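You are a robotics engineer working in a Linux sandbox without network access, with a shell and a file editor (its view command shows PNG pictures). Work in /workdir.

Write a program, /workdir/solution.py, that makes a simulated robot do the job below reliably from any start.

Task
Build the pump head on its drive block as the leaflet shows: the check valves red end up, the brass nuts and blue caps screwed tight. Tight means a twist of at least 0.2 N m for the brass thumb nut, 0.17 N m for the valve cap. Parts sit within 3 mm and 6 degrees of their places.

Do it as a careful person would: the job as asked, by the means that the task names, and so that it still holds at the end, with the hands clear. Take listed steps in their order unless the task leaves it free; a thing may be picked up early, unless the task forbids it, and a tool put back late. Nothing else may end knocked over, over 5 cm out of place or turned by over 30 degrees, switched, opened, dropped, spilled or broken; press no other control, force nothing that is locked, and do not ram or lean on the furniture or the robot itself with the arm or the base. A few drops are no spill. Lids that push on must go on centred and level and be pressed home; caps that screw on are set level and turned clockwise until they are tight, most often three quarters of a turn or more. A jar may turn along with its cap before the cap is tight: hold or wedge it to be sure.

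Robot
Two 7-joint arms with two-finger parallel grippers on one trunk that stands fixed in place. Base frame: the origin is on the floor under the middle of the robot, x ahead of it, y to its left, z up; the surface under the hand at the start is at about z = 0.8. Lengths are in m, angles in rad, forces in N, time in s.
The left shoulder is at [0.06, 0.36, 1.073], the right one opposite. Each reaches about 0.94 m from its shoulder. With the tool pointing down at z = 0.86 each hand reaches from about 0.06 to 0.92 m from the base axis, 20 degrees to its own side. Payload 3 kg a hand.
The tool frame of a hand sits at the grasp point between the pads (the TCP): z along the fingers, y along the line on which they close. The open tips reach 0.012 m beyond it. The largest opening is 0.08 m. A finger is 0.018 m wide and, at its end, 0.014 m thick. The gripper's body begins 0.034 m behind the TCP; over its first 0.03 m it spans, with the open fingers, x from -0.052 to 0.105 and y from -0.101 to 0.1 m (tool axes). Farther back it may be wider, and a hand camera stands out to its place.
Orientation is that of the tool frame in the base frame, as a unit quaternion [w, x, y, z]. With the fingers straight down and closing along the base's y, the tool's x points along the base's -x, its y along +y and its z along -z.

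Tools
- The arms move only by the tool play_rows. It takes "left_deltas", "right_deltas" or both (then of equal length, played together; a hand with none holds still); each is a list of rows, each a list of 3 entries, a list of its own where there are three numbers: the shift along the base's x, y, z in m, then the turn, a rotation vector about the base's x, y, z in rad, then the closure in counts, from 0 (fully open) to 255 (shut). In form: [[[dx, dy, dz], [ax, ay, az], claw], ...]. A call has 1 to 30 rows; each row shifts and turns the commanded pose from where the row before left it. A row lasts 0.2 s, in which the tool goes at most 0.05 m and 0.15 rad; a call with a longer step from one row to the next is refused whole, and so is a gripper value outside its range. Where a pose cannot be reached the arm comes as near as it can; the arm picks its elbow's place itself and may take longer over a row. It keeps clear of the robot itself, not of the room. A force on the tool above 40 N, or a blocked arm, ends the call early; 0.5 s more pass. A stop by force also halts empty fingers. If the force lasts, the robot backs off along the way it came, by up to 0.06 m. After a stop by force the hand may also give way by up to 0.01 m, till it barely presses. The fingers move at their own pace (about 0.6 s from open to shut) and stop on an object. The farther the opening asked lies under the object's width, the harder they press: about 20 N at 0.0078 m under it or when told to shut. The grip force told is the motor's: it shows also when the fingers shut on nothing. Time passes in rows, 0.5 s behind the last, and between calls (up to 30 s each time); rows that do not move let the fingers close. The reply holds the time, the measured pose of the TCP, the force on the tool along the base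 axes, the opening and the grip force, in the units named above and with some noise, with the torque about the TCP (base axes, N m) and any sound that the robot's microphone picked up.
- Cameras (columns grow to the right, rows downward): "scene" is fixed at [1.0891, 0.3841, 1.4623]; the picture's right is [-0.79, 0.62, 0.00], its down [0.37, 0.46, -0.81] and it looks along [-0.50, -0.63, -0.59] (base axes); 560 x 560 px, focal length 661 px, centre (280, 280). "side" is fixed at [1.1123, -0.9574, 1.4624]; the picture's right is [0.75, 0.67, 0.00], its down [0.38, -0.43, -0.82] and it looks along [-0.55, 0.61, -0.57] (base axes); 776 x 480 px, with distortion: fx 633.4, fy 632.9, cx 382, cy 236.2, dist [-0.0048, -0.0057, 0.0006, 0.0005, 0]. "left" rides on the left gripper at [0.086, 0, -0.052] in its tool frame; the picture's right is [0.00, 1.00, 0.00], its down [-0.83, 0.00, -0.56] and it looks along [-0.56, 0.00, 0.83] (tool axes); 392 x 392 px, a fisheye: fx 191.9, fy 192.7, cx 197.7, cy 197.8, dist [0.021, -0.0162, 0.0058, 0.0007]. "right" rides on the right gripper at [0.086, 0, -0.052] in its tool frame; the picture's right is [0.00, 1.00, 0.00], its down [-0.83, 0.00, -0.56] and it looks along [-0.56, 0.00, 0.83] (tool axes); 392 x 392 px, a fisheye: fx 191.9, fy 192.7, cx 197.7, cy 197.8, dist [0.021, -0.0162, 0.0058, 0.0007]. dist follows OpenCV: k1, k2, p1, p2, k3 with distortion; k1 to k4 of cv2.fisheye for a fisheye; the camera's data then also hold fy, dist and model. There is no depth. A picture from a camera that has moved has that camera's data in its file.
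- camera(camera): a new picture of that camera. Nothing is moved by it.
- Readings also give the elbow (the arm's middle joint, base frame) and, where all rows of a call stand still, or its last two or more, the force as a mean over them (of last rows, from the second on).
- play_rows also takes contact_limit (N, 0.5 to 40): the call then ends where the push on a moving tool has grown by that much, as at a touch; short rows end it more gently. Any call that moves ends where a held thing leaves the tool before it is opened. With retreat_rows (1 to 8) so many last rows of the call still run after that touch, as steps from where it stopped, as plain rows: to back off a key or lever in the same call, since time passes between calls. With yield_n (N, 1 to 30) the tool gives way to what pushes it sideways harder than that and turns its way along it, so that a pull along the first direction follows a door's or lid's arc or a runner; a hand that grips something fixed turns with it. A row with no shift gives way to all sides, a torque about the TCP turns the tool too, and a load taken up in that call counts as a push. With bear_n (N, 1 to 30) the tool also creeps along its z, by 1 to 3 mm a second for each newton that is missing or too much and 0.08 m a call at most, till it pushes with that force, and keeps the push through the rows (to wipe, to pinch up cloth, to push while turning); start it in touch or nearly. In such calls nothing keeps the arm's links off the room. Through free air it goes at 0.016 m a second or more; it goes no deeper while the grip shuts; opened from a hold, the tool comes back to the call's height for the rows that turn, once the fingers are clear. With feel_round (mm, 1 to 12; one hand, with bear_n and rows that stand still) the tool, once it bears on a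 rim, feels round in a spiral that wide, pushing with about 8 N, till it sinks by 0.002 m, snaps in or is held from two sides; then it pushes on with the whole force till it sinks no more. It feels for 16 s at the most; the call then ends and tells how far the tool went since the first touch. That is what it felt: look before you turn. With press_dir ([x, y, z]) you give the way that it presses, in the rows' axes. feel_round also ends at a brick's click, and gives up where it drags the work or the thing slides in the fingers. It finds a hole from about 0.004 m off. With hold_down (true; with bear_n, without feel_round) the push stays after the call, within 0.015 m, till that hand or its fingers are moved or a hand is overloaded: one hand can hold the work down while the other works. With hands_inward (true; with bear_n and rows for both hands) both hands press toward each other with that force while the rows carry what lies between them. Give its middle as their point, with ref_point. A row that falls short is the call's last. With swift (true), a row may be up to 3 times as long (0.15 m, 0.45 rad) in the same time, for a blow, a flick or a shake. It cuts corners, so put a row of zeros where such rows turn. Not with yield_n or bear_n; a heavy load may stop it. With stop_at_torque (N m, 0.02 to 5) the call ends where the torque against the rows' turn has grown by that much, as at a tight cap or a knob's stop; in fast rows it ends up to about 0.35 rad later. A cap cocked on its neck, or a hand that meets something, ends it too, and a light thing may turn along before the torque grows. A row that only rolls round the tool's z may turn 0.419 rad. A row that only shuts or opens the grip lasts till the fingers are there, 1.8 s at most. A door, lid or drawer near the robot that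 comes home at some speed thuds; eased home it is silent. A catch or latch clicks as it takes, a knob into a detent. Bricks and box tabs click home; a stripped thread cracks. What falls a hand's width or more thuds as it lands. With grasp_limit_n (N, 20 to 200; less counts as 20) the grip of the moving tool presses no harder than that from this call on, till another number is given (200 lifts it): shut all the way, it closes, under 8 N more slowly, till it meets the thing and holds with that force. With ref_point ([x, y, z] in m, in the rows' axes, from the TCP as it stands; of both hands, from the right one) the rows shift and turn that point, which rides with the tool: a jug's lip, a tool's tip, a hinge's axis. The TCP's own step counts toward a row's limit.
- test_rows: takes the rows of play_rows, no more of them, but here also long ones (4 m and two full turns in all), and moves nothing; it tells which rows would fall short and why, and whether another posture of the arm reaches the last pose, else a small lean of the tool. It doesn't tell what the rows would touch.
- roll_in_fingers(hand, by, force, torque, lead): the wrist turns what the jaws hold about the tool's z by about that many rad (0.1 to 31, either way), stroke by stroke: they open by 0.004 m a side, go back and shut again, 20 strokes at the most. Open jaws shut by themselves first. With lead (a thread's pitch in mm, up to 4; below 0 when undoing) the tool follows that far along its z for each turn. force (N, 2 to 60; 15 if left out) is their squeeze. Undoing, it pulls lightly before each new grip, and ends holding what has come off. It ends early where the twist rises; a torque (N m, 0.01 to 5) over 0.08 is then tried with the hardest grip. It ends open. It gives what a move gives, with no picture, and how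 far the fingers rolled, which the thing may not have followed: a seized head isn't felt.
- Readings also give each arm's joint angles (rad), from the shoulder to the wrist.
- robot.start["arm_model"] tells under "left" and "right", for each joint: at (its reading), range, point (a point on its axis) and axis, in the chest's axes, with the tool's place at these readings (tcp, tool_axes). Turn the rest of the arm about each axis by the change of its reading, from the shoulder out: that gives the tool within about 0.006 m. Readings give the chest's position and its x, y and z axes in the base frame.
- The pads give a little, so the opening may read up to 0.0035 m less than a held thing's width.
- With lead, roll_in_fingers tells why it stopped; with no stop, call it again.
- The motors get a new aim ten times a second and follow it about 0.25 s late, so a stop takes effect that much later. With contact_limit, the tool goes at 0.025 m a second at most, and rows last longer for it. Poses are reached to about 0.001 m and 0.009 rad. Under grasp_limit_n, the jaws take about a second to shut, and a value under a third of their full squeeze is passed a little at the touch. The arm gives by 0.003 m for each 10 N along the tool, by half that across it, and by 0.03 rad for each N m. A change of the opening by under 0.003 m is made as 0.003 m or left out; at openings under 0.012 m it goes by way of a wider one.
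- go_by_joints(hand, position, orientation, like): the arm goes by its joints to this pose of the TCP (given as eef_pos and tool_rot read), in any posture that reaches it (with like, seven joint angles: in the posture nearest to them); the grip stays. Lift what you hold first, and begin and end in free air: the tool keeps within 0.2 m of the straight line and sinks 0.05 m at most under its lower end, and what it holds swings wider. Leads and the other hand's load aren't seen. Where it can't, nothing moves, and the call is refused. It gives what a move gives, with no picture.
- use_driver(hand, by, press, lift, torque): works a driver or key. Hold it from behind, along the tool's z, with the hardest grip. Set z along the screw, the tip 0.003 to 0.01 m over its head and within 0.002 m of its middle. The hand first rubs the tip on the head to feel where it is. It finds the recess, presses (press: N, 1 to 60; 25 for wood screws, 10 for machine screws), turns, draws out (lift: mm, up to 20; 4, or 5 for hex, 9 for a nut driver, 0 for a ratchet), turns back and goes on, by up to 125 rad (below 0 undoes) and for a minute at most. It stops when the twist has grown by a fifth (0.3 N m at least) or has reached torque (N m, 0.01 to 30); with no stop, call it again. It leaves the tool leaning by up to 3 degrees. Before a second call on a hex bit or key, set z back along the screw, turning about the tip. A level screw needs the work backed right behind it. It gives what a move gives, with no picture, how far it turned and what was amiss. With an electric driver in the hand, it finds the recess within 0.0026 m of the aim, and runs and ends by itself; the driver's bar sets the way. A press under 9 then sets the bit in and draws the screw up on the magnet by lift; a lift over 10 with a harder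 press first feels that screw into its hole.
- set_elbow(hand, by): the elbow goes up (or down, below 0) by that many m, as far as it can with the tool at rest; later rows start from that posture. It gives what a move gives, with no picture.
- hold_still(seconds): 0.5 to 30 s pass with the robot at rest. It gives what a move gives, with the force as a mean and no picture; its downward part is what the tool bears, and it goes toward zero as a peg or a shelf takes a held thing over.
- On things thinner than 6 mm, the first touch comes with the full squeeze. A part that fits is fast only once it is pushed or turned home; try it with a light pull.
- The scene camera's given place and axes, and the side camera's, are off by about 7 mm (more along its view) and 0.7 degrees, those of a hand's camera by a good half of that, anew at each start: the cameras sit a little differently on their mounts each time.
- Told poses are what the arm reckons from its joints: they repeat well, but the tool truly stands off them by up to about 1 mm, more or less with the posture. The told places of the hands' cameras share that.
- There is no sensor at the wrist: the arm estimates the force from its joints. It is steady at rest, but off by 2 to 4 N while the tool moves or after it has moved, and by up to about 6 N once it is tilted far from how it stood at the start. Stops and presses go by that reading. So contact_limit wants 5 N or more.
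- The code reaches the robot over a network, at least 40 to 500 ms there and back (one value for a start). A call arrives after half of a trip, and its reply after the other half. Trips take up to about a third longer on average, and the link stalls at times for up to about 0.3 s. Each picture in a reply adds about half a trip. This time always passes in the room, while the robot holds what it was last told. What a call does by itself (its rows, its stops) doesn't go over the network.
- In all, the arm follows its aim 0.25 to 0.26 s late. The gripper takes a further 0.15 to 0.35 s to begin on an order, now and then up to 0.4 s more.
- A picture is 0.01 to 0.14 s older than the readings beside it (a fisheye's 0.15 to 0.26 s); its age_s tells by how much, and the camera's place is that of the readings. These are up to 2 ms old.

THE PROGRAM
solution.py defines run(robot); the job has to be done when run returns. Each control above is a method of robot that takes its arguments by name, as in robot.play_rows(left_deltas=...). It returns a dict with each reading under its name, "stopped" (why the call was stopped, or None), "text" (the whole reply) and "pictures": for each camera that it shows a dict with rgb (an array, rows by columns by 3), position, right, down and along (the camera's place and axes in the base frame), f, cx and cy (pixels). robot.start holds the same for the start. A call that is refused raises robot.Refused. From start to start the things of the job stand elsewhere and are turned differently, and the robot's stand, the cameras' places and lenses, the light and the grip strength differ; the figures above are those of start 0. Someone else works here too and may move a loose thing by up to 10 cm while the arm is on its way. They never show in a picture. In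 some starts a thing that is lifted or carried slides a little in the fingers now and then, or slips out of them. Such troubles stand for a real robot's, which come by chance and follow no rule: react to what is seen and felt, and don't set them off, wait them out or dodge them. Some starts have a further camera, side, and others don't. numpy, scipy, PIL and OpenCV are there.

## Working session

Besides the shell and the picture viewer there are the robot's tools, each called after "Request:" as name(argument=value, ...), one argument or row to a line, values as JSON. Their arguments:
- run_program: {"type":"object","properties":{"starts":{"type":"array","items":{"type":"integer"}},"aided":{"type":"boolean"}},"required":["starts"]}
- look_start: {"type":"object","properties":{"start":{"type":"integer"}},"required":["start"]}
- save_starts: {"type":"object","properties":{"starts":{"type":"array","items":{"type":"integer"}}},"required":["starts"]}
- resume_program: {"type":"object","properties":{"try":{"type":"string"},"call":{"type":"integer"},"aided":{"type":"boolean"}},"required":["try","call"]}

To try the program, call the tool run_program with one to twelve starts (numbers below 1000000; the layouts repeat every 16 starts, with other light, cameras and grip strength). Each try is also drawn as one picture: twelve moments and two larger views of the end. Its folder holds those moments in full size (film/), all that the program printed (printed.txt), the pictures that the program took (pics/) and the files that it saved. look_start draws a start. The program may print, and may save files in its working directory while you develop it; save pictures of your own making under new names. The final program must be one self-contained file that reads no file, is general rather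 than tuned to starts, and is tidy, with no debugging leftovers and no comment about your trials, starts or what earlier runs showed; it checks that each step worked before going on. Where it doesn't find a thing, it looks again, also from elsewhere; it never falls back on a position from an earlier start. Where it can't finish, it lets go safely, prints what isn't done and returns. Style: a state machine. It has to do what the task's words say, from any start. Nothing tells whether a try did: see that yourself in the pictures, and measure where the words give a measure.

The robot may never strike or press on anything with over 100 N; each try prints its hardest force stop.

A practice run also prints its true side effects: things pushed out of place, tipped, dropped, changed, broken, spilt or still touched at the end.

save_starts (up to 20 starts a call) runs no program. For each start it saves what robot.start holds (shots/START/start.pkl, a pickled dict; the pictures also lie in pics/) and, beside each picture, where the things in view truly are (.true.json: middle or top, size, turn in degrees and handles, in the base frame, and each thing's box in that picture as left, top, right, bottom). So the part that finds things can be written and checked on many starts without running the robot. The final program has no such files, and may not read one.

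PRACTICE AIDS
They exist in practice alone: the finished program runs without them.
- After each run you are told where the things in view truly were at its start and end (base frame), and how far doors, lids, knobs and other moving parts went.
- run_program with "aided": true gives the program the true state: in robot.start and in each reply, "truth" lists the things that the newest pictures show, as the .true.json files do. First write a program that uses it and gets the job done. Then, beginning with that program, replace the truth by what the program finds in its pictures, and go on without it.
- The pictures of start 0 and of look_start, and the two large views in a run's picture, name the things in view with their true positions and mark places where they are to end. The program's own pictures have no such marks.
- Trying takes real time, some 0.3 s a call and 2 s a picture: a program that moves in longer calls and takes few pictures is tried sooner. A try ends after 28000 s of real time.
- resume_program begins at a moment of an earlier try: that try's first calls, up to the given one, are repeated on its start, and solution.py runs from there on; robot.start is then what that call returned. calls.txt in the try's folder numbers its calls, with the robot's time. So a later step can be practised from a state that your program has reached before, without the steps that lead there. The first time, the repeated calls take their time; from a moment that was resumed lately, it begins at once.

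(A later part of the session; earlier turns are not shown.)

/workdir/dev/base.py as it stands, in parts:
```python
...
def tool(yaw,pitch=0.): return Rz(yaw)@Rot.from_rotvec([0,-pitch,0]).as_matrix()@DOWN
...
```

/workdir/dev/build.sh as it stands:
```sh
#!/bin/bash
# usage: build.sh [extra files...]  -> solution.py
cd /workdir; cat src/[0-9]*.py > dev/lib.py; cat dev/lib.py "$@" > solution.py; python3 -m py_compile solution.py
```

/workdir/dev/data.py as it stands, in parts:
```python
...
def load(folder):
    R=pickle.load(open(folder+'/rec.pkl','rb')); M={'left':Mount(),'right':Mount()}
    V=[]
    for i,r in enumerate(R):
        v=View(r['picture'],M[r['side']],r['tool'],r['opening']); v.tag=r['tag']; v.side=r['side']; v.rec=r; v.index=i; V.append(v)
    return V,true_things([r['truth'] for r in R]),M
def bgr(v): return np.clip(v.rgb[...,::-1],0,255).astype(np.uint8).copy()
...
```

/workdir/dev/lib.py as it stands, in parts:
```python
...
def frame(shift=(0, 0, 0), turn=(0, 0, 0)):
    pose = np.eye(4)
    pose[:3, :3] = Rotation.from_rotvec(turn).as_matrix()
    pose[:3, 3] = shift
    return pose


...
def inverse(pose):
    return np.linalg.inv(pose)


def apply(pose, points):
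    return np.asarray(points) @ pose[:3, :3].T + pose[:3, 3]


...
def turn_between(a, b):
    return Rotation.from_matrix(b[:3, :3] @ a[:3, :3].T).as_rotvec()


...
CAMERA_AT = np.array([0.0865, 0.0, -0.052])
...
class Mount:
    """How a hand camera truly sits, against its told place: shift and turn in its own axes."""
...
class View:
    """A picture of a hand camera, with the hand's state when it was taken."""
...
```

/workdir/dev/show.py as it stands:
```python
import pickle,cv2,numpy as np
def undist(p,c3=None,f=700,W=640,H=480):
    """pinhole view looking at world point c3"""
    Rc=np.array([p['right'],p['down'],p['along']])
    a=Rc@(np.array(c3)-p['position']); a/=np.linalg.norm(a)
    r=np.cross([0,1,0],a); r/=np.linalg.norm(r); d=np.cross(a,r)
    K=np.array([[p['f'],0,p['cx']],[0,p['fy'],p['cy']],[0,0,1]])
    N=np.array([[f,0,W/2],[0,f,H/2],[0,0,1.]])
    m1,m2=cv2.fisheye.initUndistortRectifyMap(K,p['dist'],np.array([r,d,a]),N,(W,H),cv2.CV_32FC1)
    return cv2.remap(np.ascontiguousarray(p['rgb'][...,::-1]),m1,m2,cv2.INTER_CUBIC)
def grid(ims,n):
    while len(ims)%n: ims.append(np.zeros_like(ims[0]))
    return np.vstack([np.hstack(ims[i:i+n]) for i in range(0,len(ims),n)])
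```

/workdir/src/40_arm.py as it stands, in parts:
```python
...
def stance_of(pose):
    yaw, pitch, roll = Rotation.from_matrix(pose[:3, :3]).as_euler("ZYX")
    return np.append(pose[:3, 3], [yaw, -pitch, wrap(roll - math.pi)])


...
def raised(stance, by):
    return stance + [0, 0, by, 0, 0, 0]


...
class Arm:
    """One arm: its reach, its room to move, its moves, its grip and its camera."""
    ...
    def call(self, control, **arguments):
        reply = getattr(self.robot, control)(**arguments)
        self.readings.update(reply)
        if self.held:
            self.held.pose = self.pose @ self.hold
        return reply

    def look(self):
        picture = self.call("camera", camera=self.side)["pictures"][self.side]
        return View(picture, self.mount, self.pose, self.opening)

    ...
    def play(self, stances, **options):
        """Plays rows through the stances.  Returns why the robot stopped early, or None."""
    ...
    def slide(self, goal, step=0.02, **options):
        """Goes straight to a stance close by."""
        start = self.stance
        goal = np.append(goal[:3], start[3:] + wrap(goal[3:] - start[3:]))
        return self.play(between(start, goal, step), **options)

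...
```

Request:
run_program(
  starts=[0],
  aided=true,
)

```text
start 0: the program crashed; ended at 274 s after 201 calls; force stops 0; side effects: pump head is still touched; picture: runs/010_start0/film.png
truly, at the start (base frame, m): pump drive block middle [0.619, -0.279, 0.852], turned 94.0 degrees; wash plate middle [0.785, -0.438, 0.809], turned -46.0 degrees; pump head middle [0.604, -0.436, 0.821], turned 10.0 degrees; piston middle [0.595, -0.059, 0.839], turned 89.0 degrees; piston seal middle [0.702, 0.066, 0.804], turned -74.0 degrees; check valve middle [0.745, -0.029, 0.812], turned -171.0 degrees; piston middle [0.595, -0.014, 0.839], turned 89.0 degrees; piston seal middle [0.447, -0.086, 0.804], turned -173.0 degrees; check valve middle [0.464, 0.067, 0.812], turned -112.0 degrees; link capillary middle [0.48, -0.117, 0.823], turned -107.0 degrees; brass thumb nut middle [0.68, -0.01, 0.808], turned -44.0 degrees; valve cap middle [0.731, -0.246, 0.813], turned -17.0 degrees; brass thumb nut middle [0.52, -0.225, 0.808], turned -12.0 degrees; valve cap middle [0.803, -0.079, 0.813], turned -148.0 degrees; leaflet middle [0.395, -0.581, 0.933], turned 86.0 degrees; piston holder middle [0.596, 0.016, 0.81], turned 89.0 degrees
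truly, at the end (base frame, m): pump drive block middle [0.619, -0.279, 0.852], turned 94.0 degrees; wash plate middle [0.618, -0.279, 0.859], turned 94.0 degrees; pump head middle [0.617, -0.271, 0.933], turned -87.0 degrees; piston middle [0.62, -0.304, 0.859], turned 93.0 degrees; piston seal middle [0.62, -0.304, 0.873], turned -110.0 degrees; check valve middle [0.745, -0.029, 0.812], turned -171.0 degrees; piston middle [0.617, -0.254, 0.859], turned 83.0 degrees; piston seal middle [0.617, -0.254, 0.873], turned 51.0 degrees; check valve middle [0.464, 0.067, 0.812], turned -112.0 degrees; link capillary middle [0.48, -0.117, 0.823], turned -107.0 degrees; brass thumb nut middle [0.68, -0.01, 0.808], turned -44.0 degrees; valve cap middle [0.731, -0.246, 0.813], turned -17.0 degrees; brass thumb nut middle [0.52, -0.225, 0.808], turned -12.0 degrees; valve cap middle [0.803, -0.079, 0.813], turned -148.0 degrees; check valve holder middle [0.65, -0.09, 0.807], turned 90.0 degrees; piston holder middle [0.596, 0.016, 0.81], turned 89.0 degrees
 [0.7, -2.1, -2.8]
  inhand [-0.1801 -0.2109  0.391 ] [-0.0185  7.7268 -0.7996] sup 0.85
  inhand [-0.7781  0.7516  0.3461] [ 0.6682  7.8121 -1.1618] sup 0.79
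 place wash plate base moved [ 0.1724 -0.2564 -0.7276] [-0.3785 -3.1551 -1.4088] sup 0.55
  hover [  0.0937  -0.0267 109.0696] yaw err 4.669577478550346
  down None [-0.1951 -0.3209 52.3688] [0.1, -0.7, -0.7]
  truth [([0.618, -0.278, 0.859], [0.85, 0.868], 0)]
 pick piston seal 0 moved [ 0.1038  0.1527 -1.1395] sup 0.81
  width 0.0131 20.2 F [0.8, -0.6, -1.3]
  inhand [-0.9603  0.9992 -0.4952] [ 0.2852 -3.9955  0.0046] sup 0.69
  inhand [-1.2186  0.481  -0.094 ] [  0.4007 -18.0034   0.0188] sup 0.67
 place piston seal base moved [-0.7251  0.8094  2.0734] [ 0.7631 -3.4682  1.1398] sup 0.81
  hover [-24.3529   0.466   95.9562] yaw err 1570.202847335879
  down None [-24.3416  -0.2838  68.0566] [3.8, -1.8, 0.5]
  truth [([0.62, -0.304, 0.873], [0.868, 0.877], 0), ([0.447, -0.086, 0.804], [0.8, 0.809], 0)]
 pick piston seal 0 moved [-1.3538  0.4567 -0.1937] sup 0.8
  width 0.0131 19.8 F [1.6, -1.1, -1.5]
  inhand [-0.6746  0.4853  0.0503] [ 0.0509  3.4201 -0.001 ] sup 0.65
  inhand [-0.681   0.4362  0.8379] [  0.5148 -17.8526   0.0269] sup 0.65
 place piston seal base moved [ 0.3559  0.1686 -0.247 ] [ 2.977  -3.6966 -0.0118] sup 0.83
  hover [25.9118  0.1926 96.3627] yaw err 1569.4937593745663
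  down None [25.4724 -0.2249 68.5618] [1.7, -2.4, 0.9]
  truth [([0.62, -0.304, 0.873], [0.868, 0.877], 0), ([0.617, -0.254, 0.873], [0.868, 0.877], 0)]
 pick pump head -0.024 moved [-0.477  -0.3294  0.355 ] sup 0.76
  width 0.032 20.8 F [0.3, -2.1, -6.1]
  inhand [-0.0617  0.1054  0.1257] [0.8026 0.3016 2.8919] sup 0.73
Traceback (most recent call last):
  File "solution.py", line 904, in run
    _run(robot)
    ~~~~^^^^^^^
  File "solution.py", line 898, in run
    s.pick(t, F); s.place(t, F, x)
                  ~~~~~~~^^^^^^^^^
  File "solution.py", line 876, in place
    vs = s.views(goal(max(F.entry, 0.105) + 0.014, turn)); s.inhand(vs)
  File "solution.py", line 836, in views
    a.travel(h, s.cloud(*but)); vs.append(a.look())
    ~~~~~~~~^^^^^^^^^^^^^^^^^^
  File "solution.py", line 743, in travel
    raise Trouble(f"the {self.side} arm fell short")
<run_path>.Trouble: the right arm fell short
```

```bash
cd /workdir; head -n 3 runs/010_start0/printed.txt | cut -c1-700; sed -n '/pick pump head/,$p' runs/010_start0/printed.txt | grep -vE "^right_|^left_|^chest|^right joints|^time_s" | cut -c1-420 | head -n 60
```

```text
mount [ 0.0186  3.3532 -1.4489  9.0687  1.1813  4.6861]
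{'stopped': 'None', 'text': 'every row is in reach', 'every row is in reach': '', 'truth': "[{'name': 'pump drive block', 'centre': [0.619, -0.279, 0.852], 'size': [0.2, 0.11, 0.105], 'yaw': 94.0, 'tilt': 0, 'foot_top_z': [0.8, 0.905]}, {'name': 'wash plate', 'centre': [0.785, -0.438, 0.809], 'size': [0.156, 0.032, 0.018], 'yaw': -46.0, 'tilt': 0, 'foot_top_z': [0.8, 0.818]}, {'name': 'pump head', 'centre': [0.604, -0.436, 0.821], 'size': [0.156, 0.032, 0.042], 'yaw': 10.0, 'tilt': 0, 'f", 'pictures': '{}'}
{'stopped': 'None', 'text': 'right hand would fall short: row 2 (row 2: the arm is stretched; short by 0.266 m and 0.0 rad; no clear posture reaches the last pose from here)', 'right hand would fall short': 'row 2 (row 2: the arm is stretched; short by 0.266 m and 0.0 rad; no clear posture reaches the last pose from here)', 'truth': "[{'name': 'pump drive block', 'centre': [0.619, -0.279, 0.852], 'size': [0.2, 0.11, 0.105], 'yaw': 94.0, 'tilt': 0, 'foot_top_z': [0.8, 0.905]}, {'name': 'wash plate', 'centre': [0.785, -0.438, 0.809], 'size': [0.156, 0.032, 0.018], 'yaw': -46.0, 'tilt': 0, 'foot_top_z': [0.8, 0.818]}, {'name': 'pump head', 'centre': [0.604, -0.436, 0.821], 'size': [0.156, 0.032
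 pick pump head -0.024 moved [-0.477  -0.3294  0.355 ] sup 0.76
  width 0.032 20.8 F [0.3, -2.1, -6.1]
  inhand [-0.0617  0.1054  0.1257] [0.8026 0.3016 2.8919] sup 0.73
Traceback (most recent call last):
  File "solution.py", line 904, in run
    _run(robot)
    ~~~~^^^^^^^
  File "solution.py", line 898, in run
    s.pick(t, F); s.place(t, F, x)
                  ~~~~~~~^^^^^^^^^
  File "solution.py", line 876, in place
    vs = s.views(goal(max(F.entry, 0.105) + 0.014, turn)); s.inhand(vs)
  File "solution.py", line 836, in views
    a.travel(h, s.cloud(*but)); vs.append(a.look())
    ~~~~~~~~^^^^^^^^^^^^^^^^^^
  File "solution.py", line 743, in travel
    raise Trouble(f"the {self.side} arm fell short")
<run_path>.Trouble: the right arm fell short
```

```bash
cd /workdir && cat > dev/calls.py <<'E'
import sys; sys.path.insert(0,'/workdir/dev')
from data import *
np.set_printoptions(precision=3,suppress=True,linewidth=200)
C=pickle.load(open(sys.argv[1]+'/calls.pkl','rb')); a,b=int(sys.argv[2]),int(sys.argv[3]) if len(sys.argv)>3 else None
for i,c in list(enumerate(C))[a:b]:
    r=c['reply']; s=c['side']
    if c['control']=='camera': print(i,'look',c['tag']); continue
    if s+'_force' not in r: print(i,c['control'],r['text'][:200]); continue
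    rows=c['args'].get(s+'_deltas',[])
    print(i,c['control'][:4],s[0],len(rows),{k:v for k,v in c['args'].items() if 'deltas' not in k and k!='hand'} or '',f"t{r['time_s']:.0f}",stance_of(c['pose']),'miss',((c['pose'][:3,3]-c['aim'][:3,3])*1e3).round(1),'F',r[s+'_force'],'w',r[s+'_grip_width'],'q',np.round(r[s+'_joint angles'],2) if len(sys.argv)>4 else '',(r['stopped'] or '')[:90])
E
python3 dev/calls.py runs/010_start0 -10 1000 q
```

```text
189 look pick
190 play r 1  t261 [ 0.58  -0.441  0.822  0.17   0.006 -0.001] miss [ 0.2 -0.1 -0.3] F [1.4, -1.9, -1.7] w 0.032 q [-0.68  0.44  0.49  2.29 -0.42  0.5  -3.17] 
191 play r 4  t263 [ 0.58  -0.442  0.852  0.17   0.002 -0.   ] miss [-0.1 -1.  -0.5] F [0.5, -2.0, -6.6] w 0.032 q [-0.73  0.36  0.55  2.3  -0.35  0.56 -3.22] 
192 play r 2  t264 [ 0.58  -0.441  0.852  0.172  0.002 -0.   ] miss [ 0.2  0.  -0.2] F [0.3, -2.1, -6.1] w 0.032 q [-0.72  0.36  0.55  2.3  -0.35  0.56 -3.22] 
193 look pick
194 play r 25  t270 [ 0.653 -0.193  0.94  -1.503  0.011  0.005] miss [0.6 0.3 0. ] F [0.6, -0.2, -6.7] w 0.032 q [-0.26  0.42  0.58  1.94 -0.31  0.87 -1.16] 
195 look place
196 play r 6  t272 [ 0.573 -0.198  0.94  -1.513  0.016 -0.002] miss [0.8 0.5 0.1] F [0.8, -0.7, -5.7] w 0.032 q [-0.32  0.19  0.64  2.24 -0.18  0.76 -1.19] 
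197 look place
198 play r 5  t274 [ 0.616 -0.249  0.942 -1.513  0.011 -0.003] miss [-0.3  6.1  2.3] F [-2.7, 12.2, -2.3] w 0.032 q [-0.37  0.26  0.58  2.13 -0.22  0.8  -1.28] 
```

```bash
cd /workdir && python3 - <<'E'
import sys; sys.path.insert(0,'/workdir/dev')
from data import *
V,T,M=load('runs/010_start0')
ims=[bgr(v) for v in V[-4:]]
for v in V[-3:]: print([(t['centre'],t['foot_top_z'],t['tilt']) for t in v.rec['truth'] if t['name']=='pump head'], v.tool[:3,3])
cv2.imwrite('v/a.png',grid(ims,4))
E
grep -o "force stops.*" -m1 runs/010_start0/printed.txt; ls runs/010_start0/film
```

```text
[([0.604, -0.436, 0.851], [0.83, 0.872], 0)] [ 0.5801 -0.4405  0.8522]
[([0.655, -0.216, 0.932], [0.896, 0.968], 11)] [ 0.6529 -0.1926  0.94  ]
[([0.575, -0.221, 0.932], [0.896, 0.968], 11)] [ 0.5733 -0.1976  0.9401]
00_0s.png
01_18s.png
02_41s.png
03_61s.png
04_77s.png
05_94s.png
06_116s.png
07_142s.png
08_167s.png
09_204s.png
10_239s.png
11_274s.png
```

View /workdir/v/a.png

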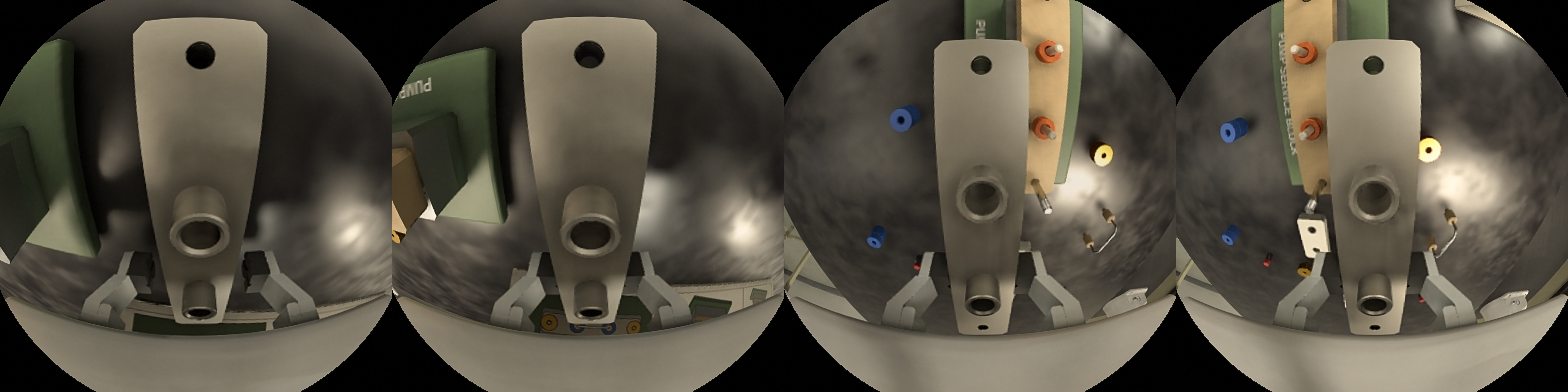

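```bash
cd /workdir && python3 - <<'E'
import sys; sys.path.insert(0,'/workdir/dev')
from data import *
V,T,M=load('runs/010_start0')
X=[inverse(v.tool)@v.told for v in V]
P=np.array([x[:3,3] for x in X]); m=np.median(P,0); print(m)
R=np.array([turn_between(X[0],x) for x in X]); R-=np.median(R,0)
print(np.percentile(np.abs(P-m)*1e3,[50,90,100],axis=0)); print(np.percentile(np.abs(R)*1e3,[50,90,100],axis=0))
print(V[0].rec['picture'].keys(), V[5].rec['picture']['position'], V[5].rec['picture']['right'], V[5].tool[:3,3])
for n in range(0,16,2):
    s=pickle.load(open(f'shots/{n}/start.pkl','rb')); o=[]
    for side in('left','right'):
        p=s['pictures'][side]; tool=frame(s[side+'_eef_pos'],Rotation.from_quat(np.roll(s[side+'_tool_rot'],-1)).as_rotvec())
        v=View(p,Mount(),tool,.08); x=inverse(tool)@v.told; o+=[(x[:3,3]*1e3).round(1),x[:3,2].round(3),round(p['f'],1)]
    print(n,*o)
E
```

```text
[ 0.0867  0.0003 -0.0516]
[[0.2747 0.2856 0.1101]
 [0.7766 0.5537 0.2943]
 [1.1327 1.2228 0.4007]]
[[0.5958 0.565  0.6126]
 [1.7193 1.6874 1.4503]
 [2.6076 2.6674 2.2554]]
dict_keys(['position', 'right', 'down', 'along', 'f', 'cx', 'cy', 'fy', 'dist', 'model', 'age_s', 'rgb']) [ 0.6186 -0.2795  0.9901] [ 0.989   0.1474 -0.0044] [ 0.6316 -0.3652  0.9385]
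0 [ 86.6   0.3 -52.1] [-0.562  0.     0.827] 191.9 [ 86.9   0.  -51.7] [-0.562  0.001  0.827] 191.9
2 [ 86.3   0.3 -52.3] [-0.561  0.001  0.828] 191.9 [ 86.7   0.4 -51.6] [-0.561  0.001  0.828] 191.9
4 [ 86.3   0.1 -51.8] [-0.563  0.     0.826] 191.9 [ 86.6   0.5 -51.8] [-0.562 -0.     0.827] 191.9
6 [ 86.5  -0.1 -51.8] [-0.563  0.     0.826] 191.9 [ 86.7   0.1 -51.5] [-0.563  0.001  0.827] 191.9
8 [ 86.6   0.2 -52.1] [-0.561  0.     0.828] 191.9 [ 86.8   0.3 -51.7] [-0.561 -0.001  0.828] 191.9
10 [ 86.5  -0.1 -52.2] [-0.562  0.     0.827] 191.9 [ 86.2  -0.3 -51.9] [-0.562 -0.     0.827] 191.9
12 [ 86.3  -0.1 -51.9] [-0.563 -0.     0.826] 191.9 [ 86.   -0.1 -51.9] [-0.562 -0.001  0.827] 191.9
14 [ 86.4   0.  -52.5] [-0.561 -0.001  0.828] 191.9 [ 86.5   0.1 -51.7] [-0.561 -0.001  0.828] 191.9
```

```bash
cd /workdir && cat > dev/e_noise.py <<'E'

def run(robot):
    readings = dict(robot.start); a = Arm(robot, 'right', readings)
    a.slide(raised(a.stance, 0.05))
    for k in range(2):
        a.slide(a.stance + [0.1 - 0.15 * k, 0.1, 0, 0.3, 0, 0], 0.04); a.play([a.stance] * 2)
        ref = a.aim.copy(); out = []
        for i in range(4):
            p = a.pose; v = a.look(); c = v.told @ inverse(frame(CAMERA_AT))
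            print(round(readings['time_s'], 1), ((p[:3, 3] - ref[:3, 3]) * 1e3).round(2), (turn_between(ref, p) * 1e3).round(1), 'cam', (apply(inverse(ref), v.eye) * 1e3).round(2), (inverse(ref) @ v.told)[:3, 2].round(4))
            a.call('hold_still', seconds=0.5) if k == 0 else a.play([a.stance])
E
dev/build.sh dev/rec.py dev/e_noise.py
```

```text
(no output)
```

Request:
run_program(
  starts=[4],
  aided=true,
)

```text
start 4: the program ran to its end; ended at 18 s after 21 calls; force stops 0; side effects: none; picture: runs/011_start4/film.png
truly, at the start (base frame, m): pump drive block middle [0.555, -0.261, 0.852], turned -91.0 degrees; wash plate middle [0.821, -0.315, 0.809], turned -161.0 degrees; pump head middle [0.654, -0.557, 0.821], turned 23.0 degrees; piston middle [0.559, -0.075, 0.839], turned 86.0 degrees; piston seal middle [0.465, -0.174, 0.804], turned -35.0 degrees; check valve middle [0.668, -0.202, 0.812], turned 37.0 degrees; piston middle [0.562, -0.03, 0.839], turned 86.0 degrees; piston seal middle [0.744, 0.087, 0.804], turned -83.0 degrees; check valve middle [0.504, 0.053, 0.812], turned 88.0 degrees; link capillary middle [0.663, 0.11, 0.823], turned -92.0 degrees; brass thumb nut middle [0.754, -0.141, 0.808], turned 75.0 degrees; valve cap middle [0.449, -0.233, 0.813], turned 165.0 degrees; brass thumb nut middle [0.832, -0.184, 0.808], turned 8.0 degrees; valve cap middle [0.475, -0.037, 0.813], turned -94.0 degrees; piston holder middle [0.564, 0.0, 0.81], turned 86.0 degrees; leaflet middle [0.381, -0.512, 0.933], turned 90.0 degrees
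truly, at the end (base frame, m): pump drive block middle [0.555, -0.261, 0.852], turned -91.0 degrees; wash plate middle [0.821, -0.315, 0.809], turned -161.0 degrees; pump head middle [0.654, -0.557, 0.821], turned 23.0 degrees; piston middle [0.559, -0.075, 0.839], turned 86.0 degrees; piston seal middle [0.465, -0.174, 0.804], turned -35.0 degrees; check valve middle [0.668, -0.202, 0.812], turned 37.0 degrees; piston middle [0.562, -0.03, 0.839], turned 86.0 degrees; piston seal middle [0.744, 0.087, 0.804], turned -83.0 degrees; check valve middle [0.504, 0.053, 0.812], turned 88.0 degrees; link capillary middle [0.663, 0.11, 0.823], turned -92.0 degrees; brass thumb nut middle [0.754, -0.141, 0.808], turned 75.0 degrees; valve cap middle [0.449, -0.233, 0.813], turned 165.0 degrees; brass thumb nut middle [0.832, -0.184, 0.808], turned 8.0 degrees; valve cap middle [0.475, -0.037, 0.813], turned -94.0 degrees; piston holder middle [0.564, 0.0, 0.81], turned 86.0 degrees; check valve holder middle [0.65, -0.09, 0.807], turned 90.0 degrees
4.0 [-0.4  0.3 -0.1] [-0.1 -0.9  1.1] cam [ 86.69   0.78 -51.77] [-0.5622  0.0004  0.827 ]
5.5 [-0.4  0.3 -0.2] [-0.1 -0.9  1.1] cam [ 86.69   0.78 -51.67] [-0.5621  0.0004  0.8271]
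7.0 [-0.4  0.3 -0.2] [-0.1 -0.9  1.1] cam [ 86.69   0.78 -51.67] [-0.5621  0.0003  0.8271]
8.6 [-0.4  0.3 -0.2] [-0.1 -0.9  1.1] cam [ 86.69   0.78 -51.67] [-0.5621  0.0004  0.8271]
12.6 [-0.1 -0.   0.1] [-2.3 -0.6  2.7] cam [ 86.49   0.39 -51.77] [-0.5627 -0.0013  0.8267]
13.9 [-0.1 -0.   0.1] [-2.3 -0.6  2.7] cam [ 86.49   0.39 -51.77] [-0.5627 -0.0013  0.8267]
15.1 [-0.1 -0.   0.1] [-2.3 -0.6  2.7] cam [ 86.49   0.39 -51.77] [-0.5627 -0.0013  0.8267]
16.4 [-0.1 -0.   0.1] [-2.3 -0.6  2.7] cam [ 86.49   0.39 -51.77] [-0.5627 -0.0013  0.8267]
```

```bash
cd /workdir && python3 - <<'E'
import sys; sys.path.insert(0,'/workdir/dev')
from data import *
V,T,M=load('runs/010_start0'); C=pickle.load(open('runs/010_start0/calls.pkl','rb'))
X=[inverse(v.tool)@v.told for v in V]
K=frame(np.median([x[:3,3] for x in X],0),Rotation.from_matrix([x[:3,:3] for x in X]).mean().as_rotvec())
A=[];B=[]
for v in V:
    aim=C[v.rec['call']-1]['aim']; c=v.told@inverse(K)
    A.append(np.r_[v.tool[:3,3]-aim[:3,3],turn_between(aim,v.tool)]*1e3); B.append(np.r_[c[:3,3]-aim[:3,3],turn_between(aim,c)]*1e3)
A,B=np.array(A),np.array(B); ok=np.abs(A[:,:3]).max(1)<2.5; A,B=A[ok],B[ok]
print('reading-aim',A.mean(0).round(2),A.std(0).round(2)); print('cam-aim',B.mean(0).round(2),B.std(0).round(2)); print('diff',(A-B).mean(0).round(2),(A-B).std(0).round(2))
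for i in range(8,30): print(V[i].tag, stance_of(V[i].tool)[:4].round(2),(A-B)[i].round(2), A[i][:3].round(2))
E
```

```text
reading-aim [ 0.25 -0.3   0.34 -1.31  0.41 -0.8 ] [0.68 0.62 0.53 2.31 3.32 2.86]
cam-aim [-0.12 -0.22  0.34 -0.86  0.79 -0.79] [0.71 0.69 0.51 2.39 3.31 3.05]
diff [ 0.37 -0.08 -0.01 -0.45 -0.38 -0.01] [0.32 0.32 0.14 0.98 0.69 0.92]
pick [ 0.67 -0.07  0.9  -2.63] [ 0.09 -0.12 -0.09 -1.1   0.09 -1.59] [ 1.9  -2.34  1.3 ]
pick [ 0.63  0.    0.9  -2.63] [ 0.   -0.21  0.12 -1.17 -0.18 -1.49] [ 2.31 -2.37  1.4 ]
pick [ 0.6  -0.06  0.9  -2.63] [ 0.08  0.21  0.11 -0.54 -1.87 -1.29] [ 2.3 -2.2  1.1]
pick [ 0.59 -0.06  0.84 -2.63] [-0.14 -0.09  0.33  0.32 -0.35  0.65] [ 0.12 -0.2   0.33]
pick [ 0.59 -0.06  0.87 -2.63] [ 0.16 -0.3   0.03  0.55 -0.2   0.28] [ 0.22 -0.3  -0.07]
place [ 0.69 -0.3   0.96 -2.55] [-0.15 -0.11  0.12 -0.35 -0.04  0.98] [-0.28 -0.27 -0.33]
place [ 0.65 -0.24  0.96 -2.55] [ 0.25  0.1   0.13 -0.24 -0.09  1.16] [-0.15  0.37 -0.13]
place [ 0.62 -0.3   0.96 -2.55] [-0.05  0.01 -0.06 -0.25 -0.17  1.22] [-0.37  0.02 -0.23]
place [ 0.62 -0.3   0.89 -2.55] [ 0.56 -0.36 -0.11 -0.65 -1.59  0.52] [ 0.2   0.06 -0.45]
place [ 0.62 -0.3   0.87 -2.55] [ 0.35 -0.17  0.07 -0.89 -1.51  0.58] [ 0.5  -0.04  0.15]
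place [ 0.62 -0.3   0.92 -2.55] [ 0.03 -0.15 -0.24 -1.02 -1.44  0.95] [-0.4   0.06 -0.25]
pick [ 0.67 -0.01  0.9  -2.58] [ 0.1  -0.04  0.11 -2.27  0.54 -0.88] [0.2  0.32 0.5 ]
pick [ 0.62  0.05  0.9  -2.58] [ 0.4  -0.04  0.01 -2.28  0.47 -0.79] [ 0.63 -0.06 -0.2 ]
pick [ 0.6  -0.01  0.9  -2.57] [ 0.19  0.09 -0.08 -1.87  0.63  1.18] [ 0.7  0.3 -0.1]
pick [ 0.59 -0.01  0.84 -2.57] [ 0.33  0.07 -0.34 -1.28 -1.65 -0.02] [ 0.27 -0.12 -0.19]
pick [ 0.59 -0.01  0.87 -2.57] [ 0.63 -0.04 -0.05 -0.01  0.91 -0.11] [-0.03  0.08 -0.29]
place [ 0.69 -0.25  0.96 -2.54] [ 0.08  0.01  0.01  0.66 -0.38 -0.05] [ 0.13 -0.44  0.27]
place [ 0.64 -0.19  0.96 -2.54] [ 0.07 -0.07  0.12  1.11 -0.29 -0.03] [-0.67 -0.68 -0.13]
place [ 0.61 -0.25  0.96 -2.54] [-0.03 -0.08 -0.19  0.72 -0.4   0.08] [-0.96 -0.36  0.07]
place [ 0.62 -0.25  0.89 -2.54] [ 0.46 -0.08 -0.22  0.59 -0.07  0.12] [ 0.05 -0.02  0.13]
place [ 0.62 -0.25  0.87 -2.54] [ 0.27 -0.08  0.1   0.73 -0.22  0.01] [-0.05 -0.62  0.13]
place [ 0.62 -0.25  0.92 -2.54] [ 0.05 -0.17 -0.01  0.87 -0.02  0.1 ] [-0.45  0.08  0.53]
```

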